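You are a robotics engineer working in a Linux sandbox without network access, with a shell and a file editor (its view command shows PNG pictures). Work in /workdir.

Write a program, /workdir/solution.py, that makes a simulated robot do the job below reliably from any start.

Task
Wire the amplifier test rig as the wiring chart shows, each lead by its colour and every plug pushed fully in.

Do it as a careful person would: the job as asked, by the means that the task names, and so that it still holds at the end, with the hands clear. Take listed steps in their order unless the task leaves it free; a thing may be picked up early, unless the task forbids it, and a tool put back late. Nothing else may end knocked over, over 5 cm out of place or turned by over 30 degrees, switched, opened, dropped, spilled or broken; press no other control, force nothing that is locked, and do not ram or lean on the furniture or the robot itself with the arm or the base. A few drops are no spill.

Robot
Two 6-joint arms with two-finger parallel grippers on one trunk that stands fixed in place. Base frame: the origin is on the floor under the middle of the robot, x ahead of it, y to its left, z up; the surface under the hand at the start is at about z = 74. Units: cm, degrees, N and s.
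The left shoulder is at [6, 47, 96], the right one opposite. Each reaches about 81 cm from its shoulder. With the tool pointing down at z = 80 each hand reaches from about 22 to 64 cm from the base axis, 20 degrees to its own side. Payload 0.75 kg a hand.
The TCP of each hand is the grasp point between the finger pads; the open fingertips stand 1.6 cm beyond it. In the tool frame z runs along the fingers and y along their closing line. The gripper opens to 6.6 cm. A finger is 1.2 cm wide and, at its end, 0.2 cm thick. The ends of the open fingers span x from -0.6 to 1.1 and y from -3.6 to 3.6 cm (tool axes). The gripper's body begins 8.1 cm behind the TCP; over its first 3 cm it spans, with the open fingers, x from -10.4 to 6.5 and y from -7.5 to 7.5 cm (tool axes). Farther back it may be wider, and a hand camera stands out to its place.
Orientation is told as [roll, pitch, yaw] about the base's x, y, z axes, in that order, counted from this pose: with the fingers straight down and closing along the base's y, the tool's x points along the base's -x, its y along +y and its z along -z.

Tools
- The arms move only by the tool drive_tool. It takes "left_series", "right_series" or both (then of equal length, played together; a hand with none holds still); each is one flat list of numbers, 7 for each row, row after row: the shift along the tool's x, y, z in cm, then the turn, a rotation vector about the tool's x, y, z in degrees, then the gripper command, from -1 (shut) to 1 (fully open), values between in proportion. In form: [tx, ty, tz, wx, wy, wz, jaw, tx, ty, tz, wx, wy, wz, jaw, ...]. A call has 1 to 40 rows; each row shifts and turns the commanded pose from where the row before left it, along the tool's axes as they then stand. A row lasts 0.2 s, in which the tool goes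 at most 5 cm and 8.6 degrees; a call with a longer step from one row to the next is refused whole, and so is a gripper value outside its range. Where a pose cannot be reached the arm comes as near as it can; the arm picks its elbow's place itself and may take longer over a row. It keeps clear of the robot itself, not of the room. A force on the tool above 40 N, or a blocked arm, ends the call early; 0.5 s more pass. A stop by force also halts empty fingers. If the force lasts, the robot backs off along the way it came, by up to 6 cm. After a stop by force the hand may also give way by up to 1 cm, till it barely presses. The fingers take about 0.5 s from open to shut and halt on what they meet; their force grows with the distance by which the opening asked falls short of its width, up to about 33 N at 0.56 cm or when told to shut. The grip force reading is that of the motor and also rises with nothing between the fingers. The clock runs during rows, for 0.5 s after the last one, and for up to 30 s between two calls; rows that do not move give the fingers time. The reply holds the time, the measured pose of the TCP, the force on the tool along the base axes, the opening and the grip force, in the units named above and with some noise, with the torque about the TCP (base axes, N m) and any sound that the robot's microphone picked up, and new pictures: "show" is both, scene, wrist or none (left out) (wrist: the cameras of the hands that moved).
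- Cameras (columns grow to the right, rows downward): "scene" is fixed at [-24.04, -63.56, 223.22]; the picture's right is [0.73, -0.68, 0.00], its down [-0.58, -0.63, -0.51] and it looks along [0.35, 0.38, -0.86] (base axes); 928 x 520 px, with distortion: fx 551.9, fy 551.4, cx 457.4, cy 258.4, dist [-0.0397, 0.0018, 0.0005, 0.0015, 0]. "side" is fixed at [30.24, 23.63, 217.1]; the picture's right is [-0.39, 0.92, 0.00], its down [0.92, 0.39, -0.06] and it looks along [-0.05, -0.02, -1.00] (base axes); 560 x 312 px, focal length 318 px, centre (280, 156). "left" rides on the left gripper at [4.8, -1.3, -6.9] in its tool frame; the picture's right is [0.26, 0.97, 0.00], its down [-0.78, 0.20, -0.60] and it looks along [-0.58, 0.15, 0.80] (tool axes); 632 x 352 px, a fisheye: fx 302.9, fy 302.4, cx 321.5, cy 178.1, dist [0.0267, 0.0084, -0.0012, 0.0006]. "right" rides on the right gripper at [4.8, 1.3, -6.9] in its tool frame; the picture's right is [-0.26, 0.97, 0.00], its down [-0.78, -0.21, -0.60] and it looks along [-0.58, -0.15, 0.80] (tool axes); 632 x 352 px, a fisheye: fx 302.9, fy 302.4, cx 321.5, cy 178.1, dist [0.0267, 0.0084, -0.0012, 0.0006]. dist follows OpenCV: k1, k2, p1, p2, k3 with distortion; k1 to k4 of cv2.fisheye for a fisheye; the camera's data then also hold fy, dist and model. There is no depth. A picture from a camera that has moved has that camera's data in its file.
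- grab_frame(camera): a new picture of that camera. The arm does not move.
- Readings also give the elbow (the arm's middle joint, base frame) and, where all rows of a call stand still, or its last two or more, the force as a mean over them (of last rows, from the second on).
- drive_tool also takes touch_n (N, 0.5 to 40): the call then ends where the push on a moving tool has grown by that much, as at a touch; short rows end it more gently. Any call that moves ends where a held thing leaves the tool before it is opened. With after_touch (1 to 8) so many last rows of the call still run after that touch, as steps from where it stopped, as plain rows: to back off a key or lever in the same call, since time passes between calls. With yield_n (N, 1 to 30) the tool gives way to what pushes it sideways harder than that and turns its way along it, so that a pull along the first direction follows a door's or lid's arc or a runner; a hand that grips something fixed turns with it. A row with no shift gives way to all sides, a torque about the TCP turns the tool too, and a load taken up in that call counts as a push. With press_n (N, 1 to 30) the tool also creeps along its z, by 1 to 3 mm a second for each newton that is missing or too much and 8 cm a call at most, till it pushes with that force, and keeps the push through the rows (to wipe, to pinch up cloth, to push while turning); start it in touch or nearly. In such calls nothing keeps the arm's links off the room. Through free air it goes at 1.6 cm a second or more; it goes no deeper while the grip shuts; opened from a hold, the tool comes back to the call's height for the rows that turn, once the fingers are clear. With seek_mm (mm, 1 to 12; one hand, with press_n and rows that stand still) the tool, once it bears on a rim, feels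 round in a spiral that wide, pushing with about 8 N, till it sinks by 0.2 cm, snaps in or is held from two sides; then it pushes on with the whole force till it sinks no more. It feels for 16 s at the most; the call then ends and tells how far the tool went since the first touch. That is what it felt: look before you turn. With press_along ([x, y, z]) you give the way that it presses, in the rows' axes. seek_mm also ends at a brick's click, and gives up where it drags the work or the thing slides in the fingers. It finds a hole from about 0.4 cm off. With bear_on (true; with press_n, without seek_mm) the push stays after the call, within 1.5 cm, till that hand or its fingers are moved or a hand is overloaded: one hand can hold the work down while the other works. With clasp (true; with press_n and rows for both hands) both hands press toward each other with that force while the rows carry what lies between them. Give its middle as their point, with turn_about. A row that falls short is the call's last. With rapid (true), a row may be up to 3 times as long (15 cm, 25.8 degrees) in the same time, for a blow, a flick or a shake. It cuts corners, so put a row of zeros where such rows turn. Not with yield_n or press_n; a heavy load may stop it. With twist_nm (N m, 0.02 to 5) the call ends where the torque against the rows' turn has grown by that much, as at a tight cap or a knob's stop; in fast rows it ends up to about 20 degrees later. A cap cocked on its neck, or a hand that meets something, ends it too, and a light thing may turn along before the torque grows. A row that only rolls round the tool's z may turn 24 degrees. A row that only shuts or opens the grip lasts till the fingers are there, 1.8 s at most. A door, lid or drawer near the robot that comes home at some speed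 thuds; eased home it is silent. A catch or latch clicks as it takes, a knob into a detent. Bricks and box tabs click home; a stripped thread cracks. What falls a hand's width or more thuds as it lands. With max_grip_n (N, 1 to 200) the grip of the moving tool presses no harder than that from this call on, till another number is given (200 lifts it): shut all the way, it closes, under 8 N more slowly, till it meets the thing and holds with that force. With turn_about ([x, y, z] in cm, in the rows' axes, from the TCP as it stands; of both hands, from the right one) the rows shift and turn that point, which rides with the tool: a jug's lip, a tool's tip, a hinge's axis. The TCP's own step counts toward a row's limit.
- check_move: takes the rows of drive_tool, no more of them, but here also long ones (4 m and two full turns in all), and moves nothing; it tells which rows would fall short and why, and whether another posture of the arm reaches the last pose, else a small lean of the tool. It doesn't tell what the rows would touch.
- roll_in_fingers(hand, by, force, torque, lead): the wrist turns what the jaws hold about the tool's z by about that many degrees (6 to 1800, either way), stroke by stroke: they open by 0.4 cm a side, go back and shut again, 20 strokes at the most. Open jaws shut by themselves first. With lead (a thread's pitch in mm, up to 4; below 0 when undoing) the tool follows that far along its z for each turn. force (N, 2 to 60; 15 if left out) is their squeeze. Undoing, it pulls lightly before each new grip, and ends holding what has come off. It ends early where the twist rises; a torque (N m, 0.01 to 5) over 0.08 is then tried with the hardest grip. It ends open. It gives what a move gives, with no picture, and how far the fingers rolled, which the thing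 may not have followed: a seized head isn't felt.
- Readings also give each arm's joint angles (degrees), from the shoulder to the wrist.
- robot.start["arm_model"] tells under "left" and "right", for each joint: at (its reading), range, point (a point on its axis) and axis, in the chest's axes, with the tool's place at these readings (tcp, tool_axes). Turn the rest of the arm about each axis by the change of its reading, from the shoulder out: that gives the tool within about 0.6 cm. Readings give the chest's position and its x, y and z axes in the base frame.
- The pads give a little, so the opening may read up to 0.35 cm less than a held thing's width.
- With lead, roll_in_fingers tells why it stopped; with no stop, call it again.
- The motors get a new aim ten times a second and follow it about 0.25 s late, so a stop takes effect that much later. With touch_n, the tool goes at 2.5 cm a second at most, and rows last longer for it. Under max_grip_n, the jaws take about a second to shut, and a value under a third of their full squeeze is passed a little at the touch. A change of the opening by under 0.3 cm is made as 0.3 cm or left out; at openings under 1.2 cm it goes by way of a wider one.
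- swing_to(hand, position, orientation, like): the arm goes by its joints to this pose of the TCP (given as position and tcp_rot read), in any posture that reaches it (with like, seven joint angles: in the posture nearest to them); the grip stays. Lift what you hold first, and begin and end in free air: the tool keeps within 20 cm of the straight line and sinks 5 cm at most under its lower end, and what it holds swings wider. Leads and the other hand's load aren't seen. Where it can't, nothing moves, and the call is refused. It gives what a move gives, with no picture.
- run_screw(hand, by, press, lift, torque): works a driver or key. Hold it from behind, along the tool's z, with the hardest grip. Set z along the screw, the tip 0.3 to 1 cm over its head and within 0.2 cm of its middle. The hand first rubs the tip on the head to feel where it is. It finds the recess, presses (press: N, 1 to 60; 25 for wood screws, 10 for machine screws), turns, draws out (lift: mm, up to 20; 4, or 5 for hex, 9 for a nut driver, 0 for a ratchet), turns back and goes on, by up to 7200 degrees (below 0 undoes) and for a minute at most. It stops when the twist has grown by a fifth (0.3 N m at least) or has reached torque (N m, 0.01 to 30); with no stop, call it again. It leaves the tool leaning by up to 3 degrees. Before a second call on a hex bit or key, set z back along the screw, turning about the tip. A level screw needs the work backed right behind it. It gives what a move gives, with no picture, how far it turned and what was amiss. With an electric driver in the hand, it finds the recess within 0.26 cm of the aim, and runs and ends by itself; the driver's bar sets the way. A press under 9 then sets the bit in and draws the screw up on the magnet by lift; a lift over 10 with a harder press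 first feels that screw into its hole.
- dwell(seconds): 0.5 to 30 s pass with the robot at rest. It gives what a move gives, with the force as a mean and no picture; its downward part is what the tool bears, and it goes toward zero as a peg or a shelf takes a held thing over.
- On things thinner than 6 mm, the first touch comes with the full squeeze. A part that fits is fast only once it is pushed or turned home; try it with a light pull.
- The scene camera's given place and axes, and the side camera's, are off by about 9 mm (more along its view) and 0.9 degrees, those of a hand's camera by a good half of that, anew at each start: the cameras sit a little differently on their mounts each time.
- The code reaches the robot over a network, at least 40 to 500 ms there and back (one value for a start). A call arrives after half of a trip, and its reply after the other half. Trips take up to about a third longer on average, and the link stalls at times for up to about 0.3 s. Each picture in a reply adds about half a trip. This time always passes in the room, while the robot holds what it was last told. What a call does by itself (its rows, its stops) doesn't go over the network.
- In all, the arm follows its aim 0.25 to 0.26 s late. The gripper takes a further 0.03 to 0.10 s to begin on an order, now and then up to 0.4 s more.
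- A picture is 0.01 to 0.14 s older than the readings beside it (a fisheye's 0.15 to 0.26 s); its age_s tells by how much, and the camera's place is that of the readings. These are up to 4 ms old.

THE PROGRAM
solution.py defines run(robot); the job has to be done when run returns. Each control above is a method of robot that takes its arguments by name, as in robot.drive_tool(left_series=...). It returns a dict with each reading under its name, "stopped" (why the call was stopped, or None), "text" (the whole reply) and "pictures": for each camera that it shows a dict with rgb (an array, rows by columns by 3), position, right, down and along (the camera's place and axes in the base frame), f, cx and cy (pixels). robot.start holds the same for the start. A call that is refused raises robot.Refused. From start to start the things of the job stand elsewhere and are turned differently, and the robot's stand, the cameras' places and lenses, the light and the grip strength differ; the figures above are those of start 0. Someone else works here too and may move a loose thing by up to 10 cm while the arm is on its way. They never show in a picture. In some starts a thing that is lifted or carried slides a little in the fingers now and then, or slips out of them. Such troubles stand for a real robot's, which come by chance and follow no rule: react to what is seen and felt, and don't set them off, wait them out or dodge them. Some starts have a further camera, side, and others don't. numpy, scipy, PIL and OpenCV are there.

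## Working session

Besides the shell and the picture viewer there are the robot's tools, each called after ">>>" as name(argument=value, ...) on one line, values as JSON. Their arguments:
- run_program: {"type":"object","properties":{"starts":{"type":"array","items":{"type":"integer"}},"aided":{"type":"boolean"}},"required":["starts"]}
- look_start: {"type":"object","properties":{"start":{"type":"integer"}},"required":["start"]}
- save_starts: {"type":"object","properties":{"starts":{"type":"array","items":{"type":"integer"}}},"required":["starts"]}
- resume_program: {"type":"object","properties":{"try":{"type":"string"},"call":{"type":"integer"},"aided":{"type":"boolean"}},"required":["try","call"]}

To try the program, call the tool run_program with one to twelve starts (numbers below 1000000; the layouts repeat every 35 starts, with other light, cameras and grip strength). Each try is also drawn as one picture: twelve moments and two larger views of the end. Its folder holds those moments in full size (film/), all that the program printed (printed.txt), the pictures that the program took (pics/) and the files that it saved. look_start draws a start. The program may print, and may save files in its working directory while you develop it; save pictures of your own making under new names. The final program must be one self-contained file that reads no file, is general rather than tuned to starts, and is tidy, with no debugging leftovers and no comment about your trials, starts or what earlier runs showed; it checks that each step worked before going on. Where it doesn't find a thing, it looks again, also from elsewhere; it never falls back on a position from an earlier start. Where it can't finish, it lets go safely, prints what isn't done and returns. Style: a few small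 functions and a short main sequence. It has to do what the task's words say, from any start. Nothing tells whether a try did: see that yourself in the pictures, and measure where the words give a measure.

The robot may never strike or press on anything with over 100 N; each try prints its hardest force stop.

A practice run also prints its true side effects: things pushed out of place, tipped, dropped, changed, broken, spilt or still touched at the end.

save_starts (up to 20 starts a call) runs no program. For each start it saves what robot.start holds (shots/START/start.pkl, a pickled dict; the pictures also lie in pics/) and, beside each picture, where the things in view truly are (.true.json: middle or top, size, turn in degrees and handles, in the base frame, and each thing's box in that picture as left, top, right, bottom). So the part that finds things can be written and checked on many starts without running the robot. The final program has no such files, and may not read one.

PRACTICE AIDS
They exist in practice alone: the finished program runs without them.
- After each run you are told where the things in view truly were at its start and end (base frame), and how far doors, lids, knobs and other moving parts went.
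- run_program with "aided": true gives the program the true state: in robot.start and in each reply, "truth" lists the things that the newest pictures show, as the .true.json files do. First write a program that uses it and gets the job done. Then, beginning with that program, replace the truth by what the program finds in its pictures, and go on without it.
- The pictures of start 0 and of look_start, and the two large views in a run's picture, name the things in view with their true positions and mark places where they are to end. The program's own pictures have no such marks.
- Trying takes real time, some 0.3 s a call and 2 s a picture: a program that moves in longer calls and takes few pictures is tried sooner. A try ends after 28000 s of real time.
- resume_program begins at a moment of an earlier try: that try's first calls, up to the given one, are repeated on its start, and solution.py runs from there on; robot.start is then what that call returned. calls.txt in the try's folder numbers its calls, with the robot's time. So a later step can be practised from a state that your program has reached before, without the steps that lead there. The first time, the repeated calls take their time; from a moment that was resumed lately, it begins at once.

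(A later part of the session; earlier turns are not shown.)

```bash
cd /workdir; ls; ls runs; cat base.py; cat trk.py
```

```text
ba.pkl
ba.py
base.py
cal.pkl
cal.py
cam.py
kin.py
lg.py
mont.py
pics
runs
shots
show.py
solution.py
start0
t1.py
t2.py
t3.py
t4.py
t5.py
t6.py
trk.py
v
zoom.py
003_start0
004_start0
005_start0
006_start0
007_start0
008_start0
009_start0
010_start0
import numpy as np, cv2, pickle
from scipy.spatial.transform import Rotation as Rot
R0=np.diag([-1.,1,-1])
def rot(roll=0,pitch=0,yaw=0): return Rot.from_euler('xyz',[roll,pitch,yaw],degrees=True).as_matrix()@R0
class Rec:
    def __init__(s,robot):
        s.r=robot; s.start=robot.start; s.Refused=robot.Refused; s.n=0; s.f=open('log.pkl','wb'); s.dump('start',{},robot.start)
    def dump(s,name,kw,res):
        pickle.dump((name,kw,res),s.f); s.f.flush()
    def __getattr__(s,name):
        def call(**kw):
            res=getattr(s.r,name)(**kw); s.dump(name,kw,res); return res
        return call
class Arm:
    def __init__(s,robot,side):
        s.robot=robot; s.side=side; s.read(robot.start); s.cp,s.cR=s.p.copy(),s.R.copy(); s.jaw=1
    def read(s,r):
        s.last=r; s.p=np.array(r[s.side+'_position']); s.R=rot(*r[s.side+'_tcp_rot']); s.F=np.array(r[s.side+'_ft_force'])
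    def go(s,p=None,R=None,step=3,turn=7,jaw=None,hold=0,show='none',**kw):
        p=s.cp if p is None else np.array(p,float); R=s.cR if R is None else R
        if jaw is not None: s.jaw=jaw
        w=Rot.from_matrix(s.cR.T@R).as_rotvec()
        n=max(1,int(np.ceil(max(np.linalg.norm(p-s.cp)/step,np.degrees(np.linalg.norm(w))/turn))))
        rows=[];Rk=s.cR
        for k in range(n):
            rows+=list(Rk.T@(p-s.cp)/n)+list(np.degrees(w)/n)+[s.jaw]
            Rk=Rk@Rot.from_rotvec(w/n).as_matrix()
        rows+=([0]*6+[s.jaw])*hold
        r=s.robot.drive_tool(**{s.side+'_series':[float(x) for x in rows]},show=show,**kw)
        s.cp,s.cR=p.copy(),R.copy(); s.read(r)
        print(s.side,'t',r['time'],'cmd',p.round(2),'err',(s.p-p).round(2),'rerr',np.degrees(Rot.from_matrix(s.R@R.T).as_rotvec()).round(1),'F',s.F,'w',r[s.side+'_gripper_width'],r['stopped'])
        return r
def near(r,p):
    T=[t for t in r.get('truth',[]) if 'plug' in t['name']]
    if not T: return None
    t=min(T,key=lambda t:np.linalg.norm(np.array(t['centre'])-p)); return t['centre'],t['yaw'],t['tilt']
def extra(r): return ' | '.join(l for l in r['text'].split('\n') if not l.startswith(('left_','right_','chest','time','left joints','right joints')))
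def lean(az,tilt): return Rot.from_euler('yz',[-tilt,az],degrees=True).as_matrix()@R0
import numpy as np, cv2
from scipy.spatial.transform import Rotation as Rot
def expm(w): return Rot.from_rotvec(w).as_matrix()
def unit(v): return v/(np.linalg.norm(v,axis=-1,keepdims=True)+1e-12)
def pix(p,X):
    x,y,z=X[...,0],X[...,1],X[...,2]
    r=np.hypot(x,y)+1e-9; t=np.arctan2(r,z); k=p['dist']; t2=t*t
    s=t*(1+t2*(k[0]+t2*(k[1]+t2*(k[2]+t2*k[3]))))/r
    return np.stack([p['f']*x*s+p['cx'],p['fy']*y*s+p['cy']],-1)
def campose(p): return np.array([p['right'],p['down'],p['along']]).T, np.array(p['position'],float)
MIX=np.array([[1/3,1/3,1/3],[1,0,-1],[.5,-1,.5]],np.float32)
def tones(rgb): return np.log(np.asarray(rgb,np.float32)+25)@MIX.T
def samp(I,uv):
    uv=uv.astype(np.float32); sh=uv.shape[:-1]; uv=uv.reshape(-1,sh[-1],2)
    return cv2.remap(I,uv[...,0],uv[...,1],cv2.INTER_LINEAR,borderMode=cv2.BORDER_REPLICATE).reshape(*sh,-1)
C=dict(white=(150,145,128),dark=(45,43,42),brown=(135,100,55),mat=(100,108,116),wood=(125,97,58),table=(190,180,165),red=(150,30,30),black=(33,32,30),rim=(150,146,132),grey=(125,122,110),pcb=(40,90,170))
P0=dict(y0=[35.8,20.85,8.7,-13.8,-23.7],y1=[23.8,11.25,-11.3,-20.8,-35.7],top=[8.3,6.3,6.3,6.3,8.3],sy=[32.0,27.5,18.1,14.05,6.6,3.0,-1.2,-5.45,-9.05,-17.35,-27.65,-31.7],
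  sz=[4.3],sx=[-0.03],deck=[1.25],mx=[-1.0],bx=[-1.3],bz=[0.],me=[38.,-38.],be=[38.3,-38.3],r=[.7,.7,.82,.21],pcb=[1.0,7.7,-10.3,6.45])
FACE=['white','dark','dark','white','brown']; KIND='k r r k r k g r k g r k'.split(); ON=[0,0,1,1,2,2,2,2,2,3,4,4]
def model(p,ns=None):
    rows=[];cnt=[]
    def change(a,b): return tones(b)-tones(a) if b is not None else np.zeros(3)
    def line(a,b,n,ca,cb,step=.4):
        a,b=np.array(a,float),np.array(b,float); m=ns[len(cnt)] if ns else max(2,int(np.linalg.norm(b-a)/step)); cnt.append(m)
        for t in (np.arange(m)+.5)/m: rows.append(np.r_[a+t*(b-a),unit(b-a),n,change(ca,cb),len(cnt)])
    def ring(c,r,ca,cb,m):
        cnt.append(m)
        for a in np.arange(m)*2*np.pi/m:
            n=np.array([0,np.cos(a),np.sin(a)]); rows.append(np.r_[c+r*n,0,-n[2],n[1],n,change(ca,cb),len(cnt)])
    d=p['deck'][0]
    line([p['mx'][0],p['me'][0],d],[p['mx'][0],p['me'][1],d],[-1,0,0],C['mat'],C['wood'],.6)
    line([p['bx'][0],p['be'][0],p['bz'][0]],[p['bx'][0],p['be'][1],p['bz'][0]],[-1,0,-1],C['wood'],C['table'],.6)
    for e,s in ((0,1),(1,-1)):
        line([p['mx'][0],p['me'][e],d],[3,p['me'][e],d],[0,s,0],C['mat'],C['wood'])
    for i in range(5):
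        a,b,t,c=p['y0'][i],p['y1'][i],p['top'][i],np.array(C[FACE[i]])
        line([0,a,d],[0,b,d],[-1,0,-1],c,C['mat'])
        line([0,a,t],[0,b,t],[1,0,1],c,c*1.5)
        line([0,a,d],[0,a,t],[0,1,0],c,None,.3); line([0,b,d],[0,b,t],[0,-1,0],c,None,.3)
    for y,k,o in zip(p['sy'],KIND,ON):
        c=np.array([p['sx'][0],y,p['sz'][0]])
        if k=='r': ring(c,p['r'][0],C['red'],C['rim'],20)
        if k=='k' and FACE[o]!='dark': ring(c,p['r'][1],C['black'],C['rim'],20)
        if k!='r' and FACE[o]=='dark': ring(c,p['r'][2],C['rim'],C['dark'],20)
        if k=='g': ring(c,p['r'][3],C['black'],C['grey'],10)
    x,a,b,z=p['pcb']; t=np.array(C['dark'])*1.5
    line([x,a,z],[x,b,z],[-1,0,0],C['pcb'],t,.6); line([x,a,z],[6,a,z],[0,1,0],C['pcb'],t); line([x,b,z],[6,b,z],[0,-1,0],C['pcb'],t)
    return np.array(rows),cnt
def outline(p,M,R,t):
    X=(M[:,:3]-t)@R; uv=pix(p,X); tan=unit(pix(p,X+.01*M[:,3:6]@R)-uv); n=tan[:,::-1]*[1,-1]
    n*=np.sign(((pix(p,X+.01*M[:,6:9]@R)-uv)*n).sum(1))[:,None]
    h,w=p['rgb'].shape[:2]
    return uv,n,(uv>3).all(1)&(uv[:,0]<w-4)&(uv[:,1]<h-4)&(np.linalg.norm(X,axis=1)<45)
def grads(p,s):
    I=cv2.GaussianBlur(tones(p['rgb']),(0,0),s)
    return cv2.Sobel(I,-1,1,0,scale=1/8),cv2.Sobel(I,-1,0,1,scale=1/8)
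def response(G,uv,n,W,floor):
    gx,gy=samp(G[0],uv),samp(G[1],uv); g=gx*n[:,None,:1]+gy*n[:,None,1:]
    size=np.sqrt((gx**2+gy**2).sum(-1))+1e-9; known=np.abs(W).sum(1)[:,None]>0
    along=np.where(known,(g*unit(W)[:,None]).sum(-1),np.linalg.norm(g,axis=-1))
    return along,np.clip(along/size,0,1)**4*size/(size+floor)
def match(G,uv,n,W,reach):
    s=np.arange(-reach-1,reach+1.01,.5); a,q=response(G,uv[:,None]+s[:,None]*n[:,None],n,W,.02)
    peak=(a[:,1:-1]>a[:,:-2])&(a[:,1:-1]>=a[:,2:])&(a[:,1:-1]>.012)
    sc=peak*q[:,1:-1]*np.exp(-.5*(s[1:-1]/reach)**2); k=sc.argmax(1); i=np.arange(len(k))
    l,c,r=a[i,k],a[i,k+1],a[i,k+2]
    return s[k+1]+.25*(l-r)/np.minimum(l-2*c+r,-1e-9),np.where(sc[i,k]>.25,q[i,k+1],0)
def refine(p,G,M,R,t,R0,t0,pivot,sig,reaches=(6,4,3,2,2,2)):
    prior=np.repeat([1/sig[0]**2,1/np.radians(sig[1])**2],3); c=R0.T@(pivot-t0)
    for reach in reaches:
        uv,n,ok=outline(p,M,R,t); A=M[ok]; uv,n=uv[ok],n[ok]
        if len(A)<8: return R,t,0,None
        d,q=match(G,uv,n,A[:,9:12],reach); X=A[:,:3]-t
        D=np.stack([((pix(p,(X+1e-3*e)@R)-uv)*n).sum(1)/1e-3 for e in np.eye(3)],1)
        o=t+R@c; J=np.c_[-D,np.cross(D,A[:,:3]-o)]; off=np.r_[o-pivot,Rot.from_matrix(R@R0.T).as_rotvec()]; e=np.zeros(6)
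        for k in (1.,.6,.35,.35):
            w=.25*q/(1+((d-J@e)/(reach*k))**2)**2; H=J.T@(J*w[:,None])+np.diag(prior)
            e=np.linalg.solve(H,J.T@(w*d)-prior*off)
        R=expm(e[3:])@R; t=o+e[:3]-R@c
    off=off+e
    return R,t,4*w.sum()-.5*off@(prior*off),np.linalg.inv(H)
def locate(p,M,R0,t0,pivot,sig,span):
    uv,n,ok=outline(p,M,R0,t0); A=M[ok]; n=n[ok]; X=(A[:,:3]-t0)@R0
    dist=np.percentile(np.linalg.norm(X,axis=1),20); step=dist/100
    ax=lambda s: np.arange(-int(span/s),int(span/s)+1)*s
    grid=np.stack(np.meshgrid(ax(step),ax(step),ax(3*step),indexing='ij'),-1).reshape(-1,3); grid=grid[np.linalg.norm(grid,axis=1)<=span]
    G=grads(p,2.); sc=np.concatenate([response(G,pix(p,X[::2,None]-g),n[::2],A[::2,9:12],.015)[1].sum(0) for g in np.array_split(grid,1+len(grid)//500)])
    G=grads(p,1.); out=[]
    for _ in range(5):
        k=sc.argmax(); out.append(refine(p,G,M,R0,t0+R0@grid[k],R0,t0,pivot,sig)); sc[np.linalg.norm(grid-grid[k],axis=1)<3.1*step]=-1
    return max(out,key=lambda o:o[2])
def draw(p,M,R,t,s=1):
    uv,n,ok=outline(p,M,R,t); d,q=match(grads(p,1.),uv,n,M[:,9:12],2)
    a=cv2.resize(p['rgb'][...,::-1],None,fx=s,fy=s)
    for u,w in zip(uv[ok],q[ok]): x,y=((u+.5)*s-.5).round().astype(int); a[y:y+1+(s>1),x:x+1+(s>1)]=(0,255,0) if w>.2 else (0,0,255)
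    return a[::-1,::-1].copy()
```

```bash
cd /workdir; cat solution.py | sed -n '/^def run/,$p'; cat show.py; cat t6.py; cat lg.py; cat cam.py; cat kin.py; cat mont.py; cat zoom.py
```

```text
def run(robot):
    robot=Rec(robot)
    L=Arm(robot,'left'); L.cp=np.array([38,39,82.]); L.cR=rot(0,-25,0); L.jaw=-1
    L.go([38,11,81],hold=1)
    L.go([41,10.3,79.8],hold=2,show='wrist')
    for x in (44,46,47.5,48.3):
        c=np.array(near(L.last,L.p)[0]); L.go(L.cp+np.array([x,10.4,78.35])-c,step=0.7,hold=2,show='wrist'); print('   ',near(L.last,L.p))
    for i in range(14):
        L.go(L.cp+[0.35,0,0],hold=3,show='wrist'); r=L.last; print('   ',near(r,L.p),r['left_mean force'],extra(r))
        if L.F[0]<-37 or r['stopped']: break
import sys
from lg import *; from mont import *
run=int(sys.argv[1]); ks=eval(sys.argv[2]); cols=int(sys.argv[3]) if len(sys.argv)>3 else 3
L=log(run); ims=[];lab=[]
for k in ks:
    r=L[k][2]; P=r.get('pictures',{k:r} if 'rgb' in r else {})
    for c,p in P.items():
        if c in('left','right'): ims.append(p['rgb'][::-1,::-1,::-1].copy()); lab.append(f'{k} {c}')
mont(ims,cols,'v/a.png',lab)
import sys
from cam import *; from mont import *; from trk import *; from lg import *; from base import rot,near
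np.set_printoptions(precision=2,suppress=True,linewidth=200)
V,par=pickle.load(open('cal.pkl','rb')); M,_=model(par)
for run in eval(sys.argv[1]):
    Ro,to=expm(np.radians([-.5,-1.3,-.1])),np.array([51.8,7.6,74.1]); last=None
    for k,(n,kw,r) in enumerate(log(run)):
        if 'left' not in r.get('pictures',{}): continue
        p=r['pictures']['left']; Rc,tc=campose(p); tcp=np.array(r['left_position']); T=rot(*r['left_tcp_rot'])
        c=[(Ro.T@Rc,Ro.T@(tc-to))]+([last] if last else [])
        c=[(a,b) for a,b in c if b[0]<-3]
        R,t,sc,cov=max([locate(p,M,a,b,b+a@Rc.T@(tcp-tc),(1,5),2.5) for a,b in c],key=lambda o:o[2]); last=(R,t)
        Ro=Rc@R.T; to=tc-Ro@t
        g=Ro.T@(tcp-to); tr=near(r,tcp)
        print(run,k,'sc',round(sc),'tcp in rig',g,'rot',np.degrees(Rot.from_matrix(Ro).as_rotvec()),'rig',to,'truth',tr,r['left_ft_force'])
import pickle, glob, numpy as np, cv2
def log(run):
    d=glob.glob(f'/workdir/runs/{run:03d}_*')[0] if isinstance(run,int) else run
    out=[]
    with open(d+'/log.pkl','rb') as f:
        while True:
            try: out.append(pickle.load(f))
            except EOFError: break
    return out
import numpy as np, cv2, pickle, json
def load(i): return pickle.load(open(f'/workdir/shots/{i}/start.pkl','rb'))
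def truth(i):
    return json.load(open(f'/workdir/shots/{i}/pics/000_left.true.json'))['things']
def project(p, X):
    X=np.asarray(X,float)-np.asarray(p['position'])
    x,y,z=X@np.asarray(p['right']),X@np.asarray(p['down']),X@np.asarray(p['along'])
    fy=p.get('fy',p['f']); m=p.get('model')
    if m=='fisheye':
        r=np.hypot(x,y)+1e-12; t=np.arctan2(r,z); k=p['dist']; t2=t*t
        td=t*(1+t2*(k[0]+t2*(k[1]+t2*(k[2]+t2*k[3]))))
        u,v=x/r*td,y/r*td
    else:
        u,v=x/z,y/z
        if m=='radial':
            k1,k2,p1,p2,k3=p['dist']; r2=u*u+v*v; g=1+r2*(k1+r2*(k2+r2*k3))
            u,v=u*g+2*p1*u*v+p2*(r2+2*u*u), v*g+p1*(r2+2*v*v)+2*p2*u*v
    return np.stack([p['f']*u+p['cx'],fy*v+p['cy']],-1)
def plane(p,o,eu,ev,w,h,s):
    U,V=np.meshgrid(np.arange(w)/s,np.arange(h)/s)
    X=np.asarray(o,float)+U[...,None]*np.asarray(eu,float)+V[...,None]*np.asarray(ev,float)
    m=project(p,X).astype(np.float32)
    return cv2.remap(p['rgb'],m[...,0],m[...,1],cv2.INTER_CUBIC)
def rays(p,uv):
    uv=np.asarray(uv,float); u=(uv[...,0]-p['cx'])/p['f']; v=(uv[...,1]-p['cy'])/p.get('fy',p['f'])
    if p.get('model')=='fisheye':
        td=np.hypot(u,v)+1e-12; t=td.copy(); k=p['dist']
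        for _ in range(8):
            t2=t*t; t=td/(1+t2*(k[0]+t2*(k[1]+t2*(k[2]+t2*k[3]))))
        x,y,z=u/td*np.sin(t),v/td*np.sin(t),np.cos(t)
    else: x,y,z=u,v,np.ones_like(u)
    d=x[...,None]*p['right']+y[...,None]*p['down']+z[...,None]*p['along']
    return d/np.linalg.norm(d,axis=-1,keepdims=True)
import numpy as np
from scipy.spatial.transform import Rotation as Rot
IDX=[0,1,3,4,5,6]
def expm(w): return Rot.from_rotvec(w).as_matrix()
def logm(R): return Rot.from_matrix(R).as_rotvec()
class Chain:
    def __init__(s,m,chest=(0,0,96)):
        s.at=np.radians(np.array(m['at'])[IDX]); s.rng=np.radians(np.array(m['range'])[IDX])
        s.pt=np.array(m['point'])[IDX]+chest; s.ax=np.array(m['axis'])[IDX]; s.ax/=np.linalg.norm(s.ax,axis=1,keepdims=True)
        s.tcp=np.array(m['tcp'])+chest; s.R=Rot.from_matrix(np.array(m['tool_axes']).T).as_matrix()
    def fk(s,q):
        R=np.eye(3);t=np.zeros(3);A=[];P=[]
        for a,p,d in zip(s.ax,s.pt,q-s.at):
            A.append(R@a);P.append(R@p+t); E=expm(a*d); t=t+R@(p-E@p); R=R@E
        x=R@s.tcp+t; A=np.array(A)
        return x,R@s.R,np.vstack([np.cross(A,x-np.array(P)).T,A.T])
    def ik(s,p,R,q):
        q=q.copy()
        for _ in range(40):
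            x,Q,J=s.fk(q); e=np.r_[p-x,20*logm(R@Q.T)]; J=J*np.array([1,1,1,20,20,20])[:,None]
            if e@e<1e-8: break
            d=np.linalg.solve(J.T@J+0.05*np.eye(6),J.T@e); q+=d*min(1,0.3/np.abs(d).max())
        return q,np.sqrt(e@e)
import cv2, numpy as np, sys
def mont(ims, cols, out, labels=None):
    h=max(i.shape[0] for i in ims); w=max(i.shape[1] for i in ims)
    rows=(len(ims)+cols-1)//cols
    M=np.zeros((rows*h,cols*w,3),np.uint8)
    for k,i in enumerate(ims):
        if i.ndim==2: i=cv2.cvtColor(i,cv2.COLOR_GRAY2BGR)
        r,c=divmod(k,cols); M[r*h:r*h+i.shape[0],c*w:c*w+i.shape[1]]=i
        if labels: cv2.putText(M,str(labels[k]),(c*w+4,r*h+16),0,0.5,(0,255,255),1)
    cv2.imwrite(out,M)
import sys
from lg import *; from mont import *
ims=[];lab=[]
for run,k,x,y in eval(sys.argv[1]):
    r=log(run)[k][2]; P=r.get('pictures',{'left':r})
    p=[p for c,p in P.items() if c in('left','right')][0]
    h=int(sys.argv[2]) if len(sys.argv)>2 else 60
    a=cv2.getRectSubPix(p['rgb'][::-1,::-1,::-1].copy(),(2*h,2*h),(x,y))
    a=(255*(a/255)**0.6).astype(np.uint8)
    ims.append(cv2.resize(a,(420,420),interpolation=cv2.INTER_CUBIC)); lab.append(f'{run}/{k}')
mont(ims,4,'v/a.png',lab)
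```

View /workdir/start0/pics/000_scene.png

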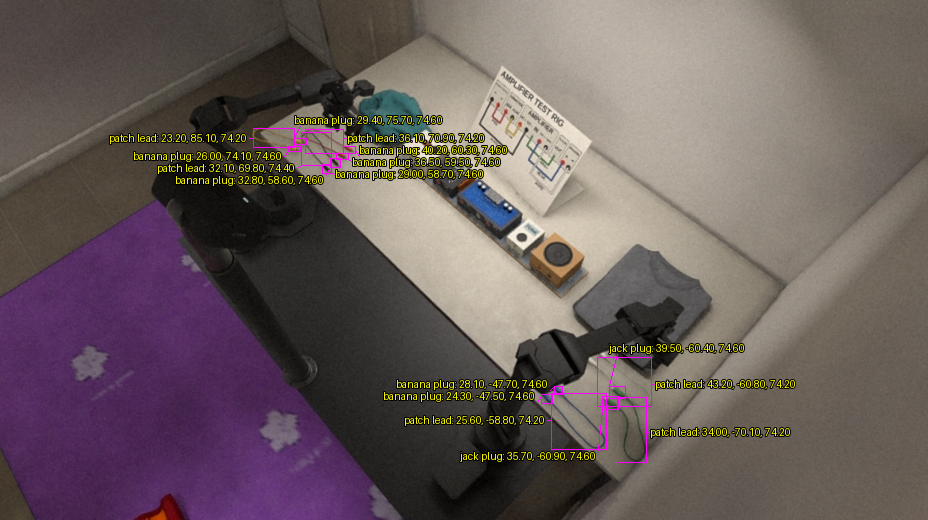

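```bash
cd /workdir; for r in 006 007 009 010; do echo == $r; ls runs/${r}_start0; tail -n 45 runs/${r}_start0/printed.txt | cut -c1-260; done
```

```text
== 006
calls.txt
film
film.png
log.pkl
pics
printed.txt
solution.py
right t 1.6 cmd [ 35. -45. 100.] err [ 0.26 -0.04 -0.4 ] rerr [-0.3  0.1  0. ] F [12.5 -0.2  0.5] w 6.59 None
left t 4.6 cmd [51. 44. 91.] err [-0.34 -0.05  0.12] rerr [-0.   0.5  0.1] F [-15.8   0.5  -0.2] w 6.59 None
left t 6.4 cmd [51. 36. 91.] err [-0.04  0.21  0.07] rerr [0.1 0.2 0.1] F [-17.8   4.6  -1.3] w 6.59 None
left t 8.2 cmd [51. 27. 91.] err [-0.03  0.23 -0.03] rerr [0.3 0.2 0.1] F [-16.2   8.   -2.2] w 6.59 None
left t 10.0 cmd [51. 18. 91.] err [-0.26  0.41 -0.05] rerr [0.6 0.4 0.1] F [-14.4  10.2  -0.2] w 6.59 None
left t 11.9 cmd [51. 10. 91.] err [ 0.    0.32 -0.3 ] rerr [0.6 0.1 0. ] F [-22.1  19.5  -3.3] w 6.59 None
left t 14.1 cmd [46.  2. 84.] err [-0.07  0.62 -2.16] rerr [2.1 1.5 0.2] F [ 13.2 -13.2  -6.1] w 6.59 None
left t 15.9 cmd [46.  8. 82.] err [-0.29  0.31 -2.05] rerr [ 1.6  1.1 -0.3] F [ 10.9 -12.5  -7. ] w 6.59 None
left t 17.9 cmd [45. 14. 82.] err [-0.06  0.59 -1.76] rerr [1.7 1.1 0.2] F [ 7.5 -7.5 -6.5] w 6.59 None
left t 19.8 cmd [45. 22. 82.] err [-0.13  0.21 -1.55] rerr [ 0.9  1.2 -0.2] F [ 8.5 -7.9 -7.4] w 6.59 None
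left t 21.6 cmd [45. 30. 82.] err [-0.25  0.18 -1.15] rerr [ 1.   1.3 -0. ] F [11.2 -7.4 -5.7] w 6.59 None
left t 23.4 cmd [45. 37. 82.] err [-0.18 -0.05 -0.87] rerr [ 0.7  1.4 -0.2] F [12.1 -5.9 -6.9] w 6.59 None
left t 25.4 cmd [45. 46. 82.] err [-0.42 -0.25 -0.31] rerr [-0.2  0.5  0.1] F [-8.7 -2.7 -1.7] w 6.59 None
left t 28.1 cmd [32. 30. 84.] err [ 0.28  0.1  -0.35] rerr [0.3 0.1 0.2] F [11.4 -5.7 -6.4] w 6.59 None
left t 30.5 cmd [32. 12. 84.] err [0.03 0.32 0.01] rerr [ 0.3 -0.1  0.1] F [-4.7 12.4  2.7] w 6.59 None
left t 32.9 cmd [46. 22. 80.] err [-0.3   0.13  0.22] rerr [ 0.2 -0.2 -0.3] F [-13.3  10.4   2.5] w 6.59 None
left t 35.9 cmd [35. 40. 96.] err [ 0.24  0.   -0.45] rerr [0.1 0.5 0.1] F [12.2 -3.9 -0.6] w 6.59 None
right t 38.1 cmd [ 35. -25.  94.] err [-0.22 -0.65 -0.04] rerr [-0.8 -0.2 -0. ] F [-8.6 -6.6 -0.6] w 6.59 None
right t 40.4 cmd [ 51. -30.  91.] err [-0.23  0.07  0.08] rerr [-0.6 -0.3  0.1] F [-16.7  -5.6  -2.7] w 6.59 None
right t 42.2 cmd [ 51. -22.  91.] err [-0.13 -0.33  0.04] rerr [-0.8 -0.3 -0.2] F [-17.5  -9.6  -2.3] w 6.59 None
right t 44.2 cmd [ 49. -12.  91.] err [ 0.23 -0.24 -0.68] rerr [-1.5  0.3  0.1] F [8.5 7.2 3. ] w 6.59 None
right t 46.0 cmd [49. -3. 91.] err [ 0.12 -0.19 -0.27] rerr [-1.2 -0.1  0.2] F [-19.8 -20.5  -4. ] w 6.59 None
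right t 48.1 cmd [45.  4. 84.] err [ 0.11 -0.66 -2.47] rerr [-2.6  0.8 -0.3] F [11.5 15.2 -3.1] w 6.59 None
right t 49.9 cmd [45. -3. 82.] err [-0.13 -0.45 -2.56] rerr [-2.5  0.9  0.1] F [10.5 12.7 -7.8] w 6.59 None
right t 51.9 cmd [ 45. -10.  82.] err [-0.12 -0.6  -2.1 ] rerr [-2.3  1.1  0.1] F [ 3.4  5.4 -6.2] w 6.59 None
right t 53.7 cmd [ 45. -17.  82.] err [-0.2  -0.27 -1.8 ] rerr [-1.9  0.8  0.1] F [11.8 10.9 -7.6] w 6.59 None
right t 55.6 cmd [ 45. -23.  82.] err [-0.21 -0.3  -1.33] rerr [-1.8  1.2  0.1] F [ 8.8  9.6 -5.3] w 6.59 None
right t 57.6 cmd [ 45. -32.  82.] err [-0.05 -0.06 -1.06] rerr [-1.1  0.9  0.2] F [ 9.4  5.  -7.7] w 6.59 None
right t 60.4 cmd [ 32. -15.  84.] err [ 0.15 -0.72 -0.48] rerr [-0.9 -0.4 -0.1] F [-4.4 -9.1  1.3] w 6.59 None
right t 62.6 cmd [32.  0. 84.] err [ 0.16 -0.67 -0.59] rerr [-0.9 -0.6  0.2] F [ -4.7 -15.2   1.6] w 6.59 None
right t 65.2 cmd [ 46. -12.  80.] err [ 0.09 -0.26 -0.19] rerr [-0.9 -0.7  0.2] F [-12.6 -13.2   2.7] w 6.59 None
right t 67.5 cmd [ 35. -25.  92.] err [ 0.27 -0.02 -0.95] rerr [-1.4  0.  -0.1] F [ 9.7  8.4 -2.1] w 6.59 None
== 007
calls.txt
film
film.png
log.pkl
pics
printed.txt
solution.py
right t 47.3 cmd [ 40. -15.  96.] err [-0.42 -0.63 -0.31] rerr [-1.4  0.2 -0.3] F [-8.1 -7.6  1.7] w 0.0 None
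right t 50.2 cmd [52.54  4.16 85.63] err [ 0.01 -0.57 -0.58] rerr [-1.2 -0.2 -0.2] F [-15.  -16.4   2.1] w 0.0 None
right t 51.7 cmd [52.54  4.16 83.13] err [-0.   -0.61 -0.71] rerr [-1.6  0.2 -0.2] F [-12.2 -15.    4.8] w 0.0 None
53.4 [53.06  3.77 82.42] [-1.7, -45.3, 49.0] [ 6.7  7.1 -0.2] stops so far: 1, the hardest at 40 N | stopped in row 5 (right hand): the force on the tool passed its limit at 40 N (the readings are from after the stop); the commanded pose is now the measured on
left t 54.6 cmd [47.5 39.1 79.8] err [-0.54  0.17  0.25] rerr [ 0.1  0.2 -0.1] F [-11.6   1.6   1.2] w 1.02 None
    [46.96 39.27 80.05] ([47.7, 39.0, 78.6], -90.0, 89) [53.04, 3.77, 82.4] [6.6, 5.8, 0.4] stops so far: 1, the hardest at 40 N
left t 55.7 cmd [47.9 39.1 79.8] err [-0.4   0.15  0.43] rerr [-0.  -0.  -0.1] F [-12.2   2.7   2.7] w 1.02 None
    [47.5  39.25 80.23] ([48.3, 39.0, 78.8], -90.0, 90) [53.04, 3.77, 82.4] [5.4, 6.2, 0.7] stops so far: 1, the hardest at 40 N
left t 57.0 cmd [48.3 39.1 79.8] err [-0.47  0.13  0.48] rerr [-0.  -0.  -0.1] F [-12.5   3.    3.5] w 1.02 None
    [47.83 39.23 80.28] ([48.6, 39.0, 78.9], -90.0, 89) [53.03, 3.77, 82.4] [6.1, 4.7, 0.2] stops so far: 1, the hardest at 40 N
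left t 58.1 cmd [48.7 39.1 79.8] err [-0.68  0.12  0.32] rerr [ 0.1  0.4 -0.2] F [-17.1   2.6   4.6] w 1.02 None
    [48.02 39.22 80.12] ([48.8, 39.0, 78.7], -90.0, 89) [53.02, 3.78, 82.39] [4.4, 4.5, 0.2] stops so far: 1, the hardest at 40 N
left t 59.3 cmd [49.1 39.1 79.8] err [-0.81  0.18  0.02] rerr [ 0.2  0.8 -0. ] F [-13.9   2.5   1.3] w 1.02 None
    [48.29 39.28 79.82] ([49.0, 39.0, 78.4], -90.0, 89) [53.01, 3.8, 82.4] [4.5, 4.1, 0.5] stops so far: 1, the hardest at 40 N
left t 60.4 cmd [49.5 39.1 79.8] err [-0.93  0.14  0.01] rerr [ 0.3  1.  -0.1] F [-19.1   3.4   2.9] w 1.02 None
    [48.57 39.24 79.81] ([49.3, 39.0, 78.4], -90.0, 89) [53.0, 3.78, 82.41] [3.8, 3.5, 0.9] stops so far: 1, the hardest at 40 N
left t 61.7 cmd [49.9 39.1 79.8] err [-0.93  0.14  0.01] rerr [0.3 1.  0. ] F [-18.3   2.5   2.8] w 1.02 None
    [48.97 39.24 79.81] ([49.7, 39.0, 78.4], -90.0, 89) [52.99, 3.79, 82.41] [2.7, 3.4, 1.0] stops so far: 1, the hardest at 40 N
left t 62.8 cmd [50.3 39.1 79.8] err [-0.93  0.14  0.02] rerr [0.3 1.1 0. ] F [-18.4   2.5   3.6] w 1.02 None
    [49.37 39.24 79.82] ([50.1, 39.0, 78.4], -90.0, 89) [52.99, 3.79, 82.41] [2.5, 2.6, 0.2] stops so far: 1, the hardest at 40 N
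left t 64.0 cmd [50.7 39.1 79.8] err [-0.99  0.14 -0.05] rerr [0.3 1.1 0. ] F [-18.1   2.4   3.4] w 1.02 None
    [49.71 39.24 79.75] ([50.5, 39.0, 78.4], -90.0, 89) [52.98, 3.79, 82.41] [2.2, 2.5, -0.1] stops so far: 1, the hardest at 40 N
left t 65.1 cmd [51.1 39.1 79.8] err [-0.83  0.12 -0.04] rerr [ 0.3  1.  -0.1] F [-18.5   2.7   2.7] w 1.02 None
    [50.27 39.22 79.76] ([51.0, 39.0, 78.4], -90.0, 90) [52.98, 3.8, 82.41] [2.3, 2.0, 0.0] stops so far: 1, the hardest at 40 N
left t 66.3 cmd [51.5 39.1 79.8] err [-0.95  0.1  -0.04] rerr [ 0.3  1.2 -0.1] F [-18.6   2.1   2.7] w 1.02 None
    [50.55 39.2  79.76] ([51.3, 39.0, 78.4], -90.0, 90) [52.98, 3.8, 82.41] [0.6, 1.7, -0.2] stops so far: 1, the hardest at 40 N
left t 67.5 cmd [51.9 39.1 79.8] err [-1.    0.1  -0.06] rerr [ 0.4  1.2 -0.1] F [-19.6   2.9   2.4] w 1.02 None
    [50.9  39.2  79.74] ([51.6, 39.0, 78.3], -90.0, 90) [52.97, 3.81, 82.4] [2.4, 2.1, -0.5] stops so far: 1, the hardest at 40 N
left t 68.7 cmd [52.3 39.1 79.8] err [-0.91  0.1  -0.09] rerr [ 0.4  1.1 -0.3] F [-18.7   3.2   2.4] w 1.02 None
    [51.39 39.2  79.71] ([52.1, 39.0, 78.3], -90.0, 90) [52.96, 3.81, 82.4] [1.3, 1.2, -0.1] stops so far: 1, the hardest at 40 N
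left t 69.8 cmd [52.7 39.1 79.8] err [-0.91  0.07 -0.1 ] rerr [ 0.4  1.1 -0.4] F [-19.8   2.1   2.7] w 1.02 None
    [51.79 39.17 79.7 ] ([52.5, 38.9, 78.3], -90.0, 91) [52.95, 3.81, 82.39] [1.8, 0.7, -0.5] stops so far: 1, the hardest at 40 N
== 009
calls.txt
film
film.png
log.pkl
pics
printed.txt
solution.py
right t 53.4 cmd [53.04  4.16 82.63] err [ 0.22 -0.4  -0.24] rerr [-1.2 -0.2 -0.2] F [-3.2 -5.   4.9] w 0.0 None
     [53.26  3.76 82.39] [-0.28, 0.32, -0.01] [47.1, 54.5, 0.0, 58.8, -0.5, 22.5, -0.7] 0.0
right t 55.1 cmd [53.04  4.16 81.63] err [ 0.37 -0.21  0.76] rerr [-0.5 -0.8 -0.3] F [-5.3 -4.6  9.4] w 0.0 None
     [53.41  3.95 82.39] [-0.37, 0.3, -0.01] [47.1, 54.7, 0.0, 58.8, -0.5, 21.4, -0.7] 0.0
right t 56.5 cmd [52.91  4.01 80.63] err [ 0.8  -0.13  1.8 ] rerr [-0.1 -1.5 -0.2] F [6.  5.7 0.8] w 0.0 stopped in row 4 (right hand): the force on the tool passed its limit at 40 N (the readings are from after the stop); the commanded pose is now the measure
     [53.71  3.88 82.43] [-0.33, 0.13, 0.04] [46.9, 54.8, 0.0, 58.9, -0.6, 20.4, -0.9] 0.0
right t 58.5 cmd [52.77  3.86 79.63] err [0.98 0.13 2.77] rerr [ 0.5 -2.  -0.2] F [5.1 5.8 3.1] w 0.0 None
     [53.75  3.99 82.4 ] [-0.32, 0.2, -0.01] [46.9, 54.9, 0.0, 59.4, -0.6, 19.1, -0.9] 0.0
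right t 60.4 cmd [52.64  3.72 78.63] err [1.19 0.36 3.75] rerr [ 1.3 -2.8 -0.3] F [1.2 2.1 7.1] w 0.0 None
     [53.83  4.08 82.38] [-0.34, 0.18, 0.01] [46.9, 54.9, 0.0, 59.9, -0.7, 17.4, -0.8] 0.0
right t 62.3 cmd [52.51  3.57 77.63] err [1.4  0.64 4.71] rerr [ 2.1 -3.3 -0.4] F [-3.4 -5.4 10.6] w 0.0 None
     [53.91  4.21 82.34] [0.13, 0.0, -0.04] [47.0, 55.0, 0.0, 60.4, -0.8, 15.9, -0.5] 0.0
right t 63.8 cmd [52.31  3.35 77.63] err [1.51 0.77 4.71] rerr [ 2.3 -3.5 -0.4] F [13.4 11.9 10.3] w 0.0 None
     [53.82  4.12 82.34] [-0.18, 0.23, -0.02] [47.0, 54.6, 0.0, 61.2, -0.8, 15.1, -0.5] 0.0
right t 65.7 cmd [52.17  3.2  76.63] err [1.7  0.97 5.7 ] rerr [ 2.8 -4.  -0.4] F [ 3.1  2.9 14.9] w 0.0 None
     [53.87  4.17 82.33] [-0.22, 0.25, -0.01] [47.0, 54.6, 0.0, 61.7, -0.9, 13.9, -0.3] 0.0
left t 66.8 cmd [47.6 39.1 79.8] err [-0.41  0.11  0.38] rerr [ 0.   0.1 -0.1] F [-12.2   1.7   2.9] w 1.02 None
    ([47.9, 39.0, 78.8], -90.0, 90) [53.87, 4.15, 82.33] [1.9, 1.7, 14.3] stops so far: 1, the hardest at 40 N
left t 68.0 cmd [48.1 39.1 79.8] err [-0.42  0.1   0.36] rerr [-0.  -0.  -0.1] F [-12.6   2.1   3.8] w 1.02 None
    ([48.4, 38.9, 78.8], -90.0, 90) [53.87, 4.16, 82.33] [2.6, 1.7, 14.9] stops so far: 1, the hardest at 40 N
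left t 69.2 cmd [48.6 39.1 79.8] err [-0.63  0.07  0.36] rerr [ 0.1  0.3 -0.2] F [-19.    3.    6.4] w 1.02 None
    ([48.7, 38.9, 78.8], -90.0, 90) [53.87, 4.17, 82.34] [0.9, 1.1, 14.2] stops so far: 1, the hardest at 40 N
left t 70.3 cmd [49.1 39.1 79.8] err [-1.05  0.03  0.17] rerr [ 0.3  1.  -0.1] F [-25.4   3.4  10. ] w 1.02 None
    ([48.7, 38.9, 78.7], -90.0, 92) [53.86, 4.17, 82.32] [2.5, 0.6, 14.0] stops so far: 1, the hardest at 40 N
left t 71.5 cmd [49.6 39.1 79.8] err [-0.88  0.02  0.11] rerr [ 0.3  1.  -0.1] F [-20.8   3.2   4.1] w 1.02 None
    ([49.4, 38.9, 78.6], -90.0, 94) [53.87, 4.18, 82.35] [1.5, -0.6, 14.2] stops so far: 1, the hardest at 40 N
left t 72.6 cmd [50.1 39.1 79.8] err [-0.97  0.01 -0.01] rerr [ 0.3  1.1 -0.2] F [-20.    1.9   4.7] w 1.02 None
    ([49.8, 38.9, 78.5], -90.0, 94) [53.86, 4.19, 82.35] [1.1, -0.3, 13.9] stops so far: 1, the hardest at 40 N
left t 73.9 cmd [50.6 39.1 79.8] err [-0.97  0.01 -0.05] rerr [ 0.3  1.1 -0.4] F [-20.8   1.1   4.5] w 1.02 None
    ([50.3, 38.9, 78.4], -90.0, 94) [53.86, 4.19, 82.35] [-0.9, 0.4, 14.5] stops so far: 1, the hardest at 40 N
left t 75.0 cmd [51.1 39.1 79.8] err [-1.06 -0.02 -0.05] rerr [ 0.3  1.2 -0.2] F [-20.5   2.3   2.7] w 1.02 None
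    ([50.7, 38.8, 78.4], -90.0, 94) [53.86, 4.2, 82.35] [0.4, -0.6, 13.2] stops so far: 1, the hardest at 40 N
left t 76.2 cmd [51.6 39.1 79.8] err [-1.13  0.07 -0.29] rerr [ 0.4  1.5 -0. ] F [-18.4   2.3   0. ] w 1.02 None
    ([51.2, 38.9, 78.2], -90.0, 94) [53.86, 4.2, 82.37] [0.3, -0.2, 14.4] stops so far: 1, the hardest at 40 N
left t 77.3 cmd [52.1 39.1 79.8] err [-1.23  0.08 -0.29] rerr [ 0.4  1.5 -0. ] F [-22.3   3.3   3.1] w 1.02 None
    ([51.6, 38.9, 78.2], -90.0, 94) [53.85, 4.2, 82.35] [-0.3, 0.0, 14.6] stops so far: 1, the hardest at 40 N
left t 78.5 cmd [52.6 39.1 79.8] err [-1.19  0.06 -0.26] rerr [ 0.5  1.5 -0.4] F [-21.7   3.    1.6] w 1.02 None
    ([52.1, 38.9, 78.2], -90.0, 94) [53.85, 4.23, 82.34] [0.8, -0.2, 14.4] stops so far: 1, the hardest at 40 N
left t 79.7 cmd [53.1 39.1 79.8] err [-1.16  0.05 -0.27] rerr [ 0.5  1.4 -0.5] F [-22.2   1.1   2. ] w 1.02 None
    ([52.6, 38.9, 78.2], -91.0, 93) [53.85, 4.23, 82.34] [4.8, 5.2, 14.5] stops so far: 1, the hardest at 40 N
== 010
calls.txt
film
film.png
log.pkl
pics
printed.txt
solution.py
left t 31.9 cmd [38. 11. 81.] err [-0.2   0.6   0.21] rerr [ 0.5 -0.1  0.4] F [-7.5 13.3  3.3] w 1.02 None
left t 33.4 cmd [41.  10.3 79.8] err [-0.3   0.5   0.21] rerr [ 0.5 -0.   0.1] F [-10.8  11.9   3.1] w 1.02 None
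left t 35.4 cmd [43.4  10.1  79.35] err [-0.27  0.46  0.19] rerr [ 0.5 -0.  -0. ] F [-10.2  11.9   3.5] w 1.02 None
    ([44.0, 10.4, 78.3], -90.0, 90)
left t 37.2 cmd [45.4 10.1 79.4] err [-0.27  0.45  0.17] rerr [ 0.5 -0.  -0. ] F [-10.9  12.2   2.9] w 1.02 None
    ([46.0, 10.4, 78.3], -90.0, 90)
left t 39.1 cmd [46.9  10.1  79.45] err [-0.28  0.43  0.14] rerr [ 0.5 -0.  -0.1] F [-10.9  12.    2.3] w 1.02 None
    ([47.5, 10.3, 78.3], -90.0, 90)
left t 40.7 cmd [47.7 10.2 79.5] err [-0.32  0.46  0.06] rerr [ 0.5 -0.  -0. ] F [-12.1  13.3   2.6] w 1.02 None
    ([48.2, 10.5, 78.3], -90.0, 90)
left t 42.3 cmd [48.05 10.2  79.5 ] err [-0.29  0.48  0.08] rerr [ 0.5 -0.  -0.1] F [-11.9  13.1   2.3] w 1.02 None
    ([48.6, 10.5, 78.3], -90.0, 90) [-12.28, 13.18, 2.77] 
left t 43.9 cmd [48.4 10.2 79.5] err [-0.34  0.29  0.08] rerr [ 0.5  0.1 -0.3] F [-12.4  12.    2. ] w 1.02 None
    ([48.9, 10.3, 78.3], -90.0, 90) [-13.4, 12.81, 2.75] 
left t 45.6 cmd [48.75 10.2  79.5 ] err [-0.51  0.27  0.07] rerr [ 0.5  0.2 -0.1] F [-16.2  13.3   3.7] w 1.02 None
    ([49.1, 10.3, 78.3], -90.0, 90) [-15.72, 13.92, 3.66] 
left t 47.2 cmd [49.1 10.2 79.5] err [-0.56  0.24  0.08] rerr [0.5 0.3 0.1] F [-17.2  14.3   4.9] w 1.02 None
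    ([49.4, 10.3, 78.3], -90.0, 90) [-17.34, 14.58, 5.01] 
left t 48.8 cmd [49.45 10.2  79.5 ] err [-0.68  0.22  0.1 ] rerr [0.5 0.5 0.1] F [-18.8  14.9   4.8] w 1.02 None
    ([49.6, 10.3, 78.3], -90.0, 90) [-18.42, 15.35, 4.67] 
left t 50.4 cmd [49.8 10.2 79.5] err [-0.9   0.21  0.08] rerr [0.6 0.7 0.1] F [-22.2  17.9   6.3] w 1.02 None
    ([49.7, 10.3, 78.3], -89.0, 90) [-22.85, 17.89, 6.35] 
left t 52.1 cmd [50.15 10.2  79.5 ] err [-0.85  0.18  0.06] rerr [0.7 0.7 0. ] F [-22.2  16.    5.4] w 1.02 None
    ([50.1, 10.2, 78.3], -89.0, 90) [-22.9, 17.59, 6.68] 
left t 53.7 cmd [50.5 10.2 79.5] err [-1.17  0.17  0.05] rerr [0.8 1.  0.1] F [-27.9  20.9  10.2] w 1.02 None
    ([50.1, 10.2, 78.3], -89.0, 90) [-28.3, 20.7, 9.26] 
left t 54.9 cmd [50.85 10.2  79.5 ] err [-1.53  0.15  0.03] rerr [1.1 1.4 0.2] F [-2.1  0.5  4.9] w 1.02 stopped in row 2 (left hand): the force on the tool passed its limit at 40 N (the readings are from after the stop); the commanded pose is now the measured
Traceback (most recent call last):
  File "solution.py", line 47, in run
    L.go(L.cp+[0.35,0,0],hold=3,show='wrist'); r=L.last; print('   ',near(r,L.p),r['left_mean force'],extra(r))
                                                                                 ~^^^^^^^^^^^^^^^^^^^
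KeyError: 'left_mean force'
```

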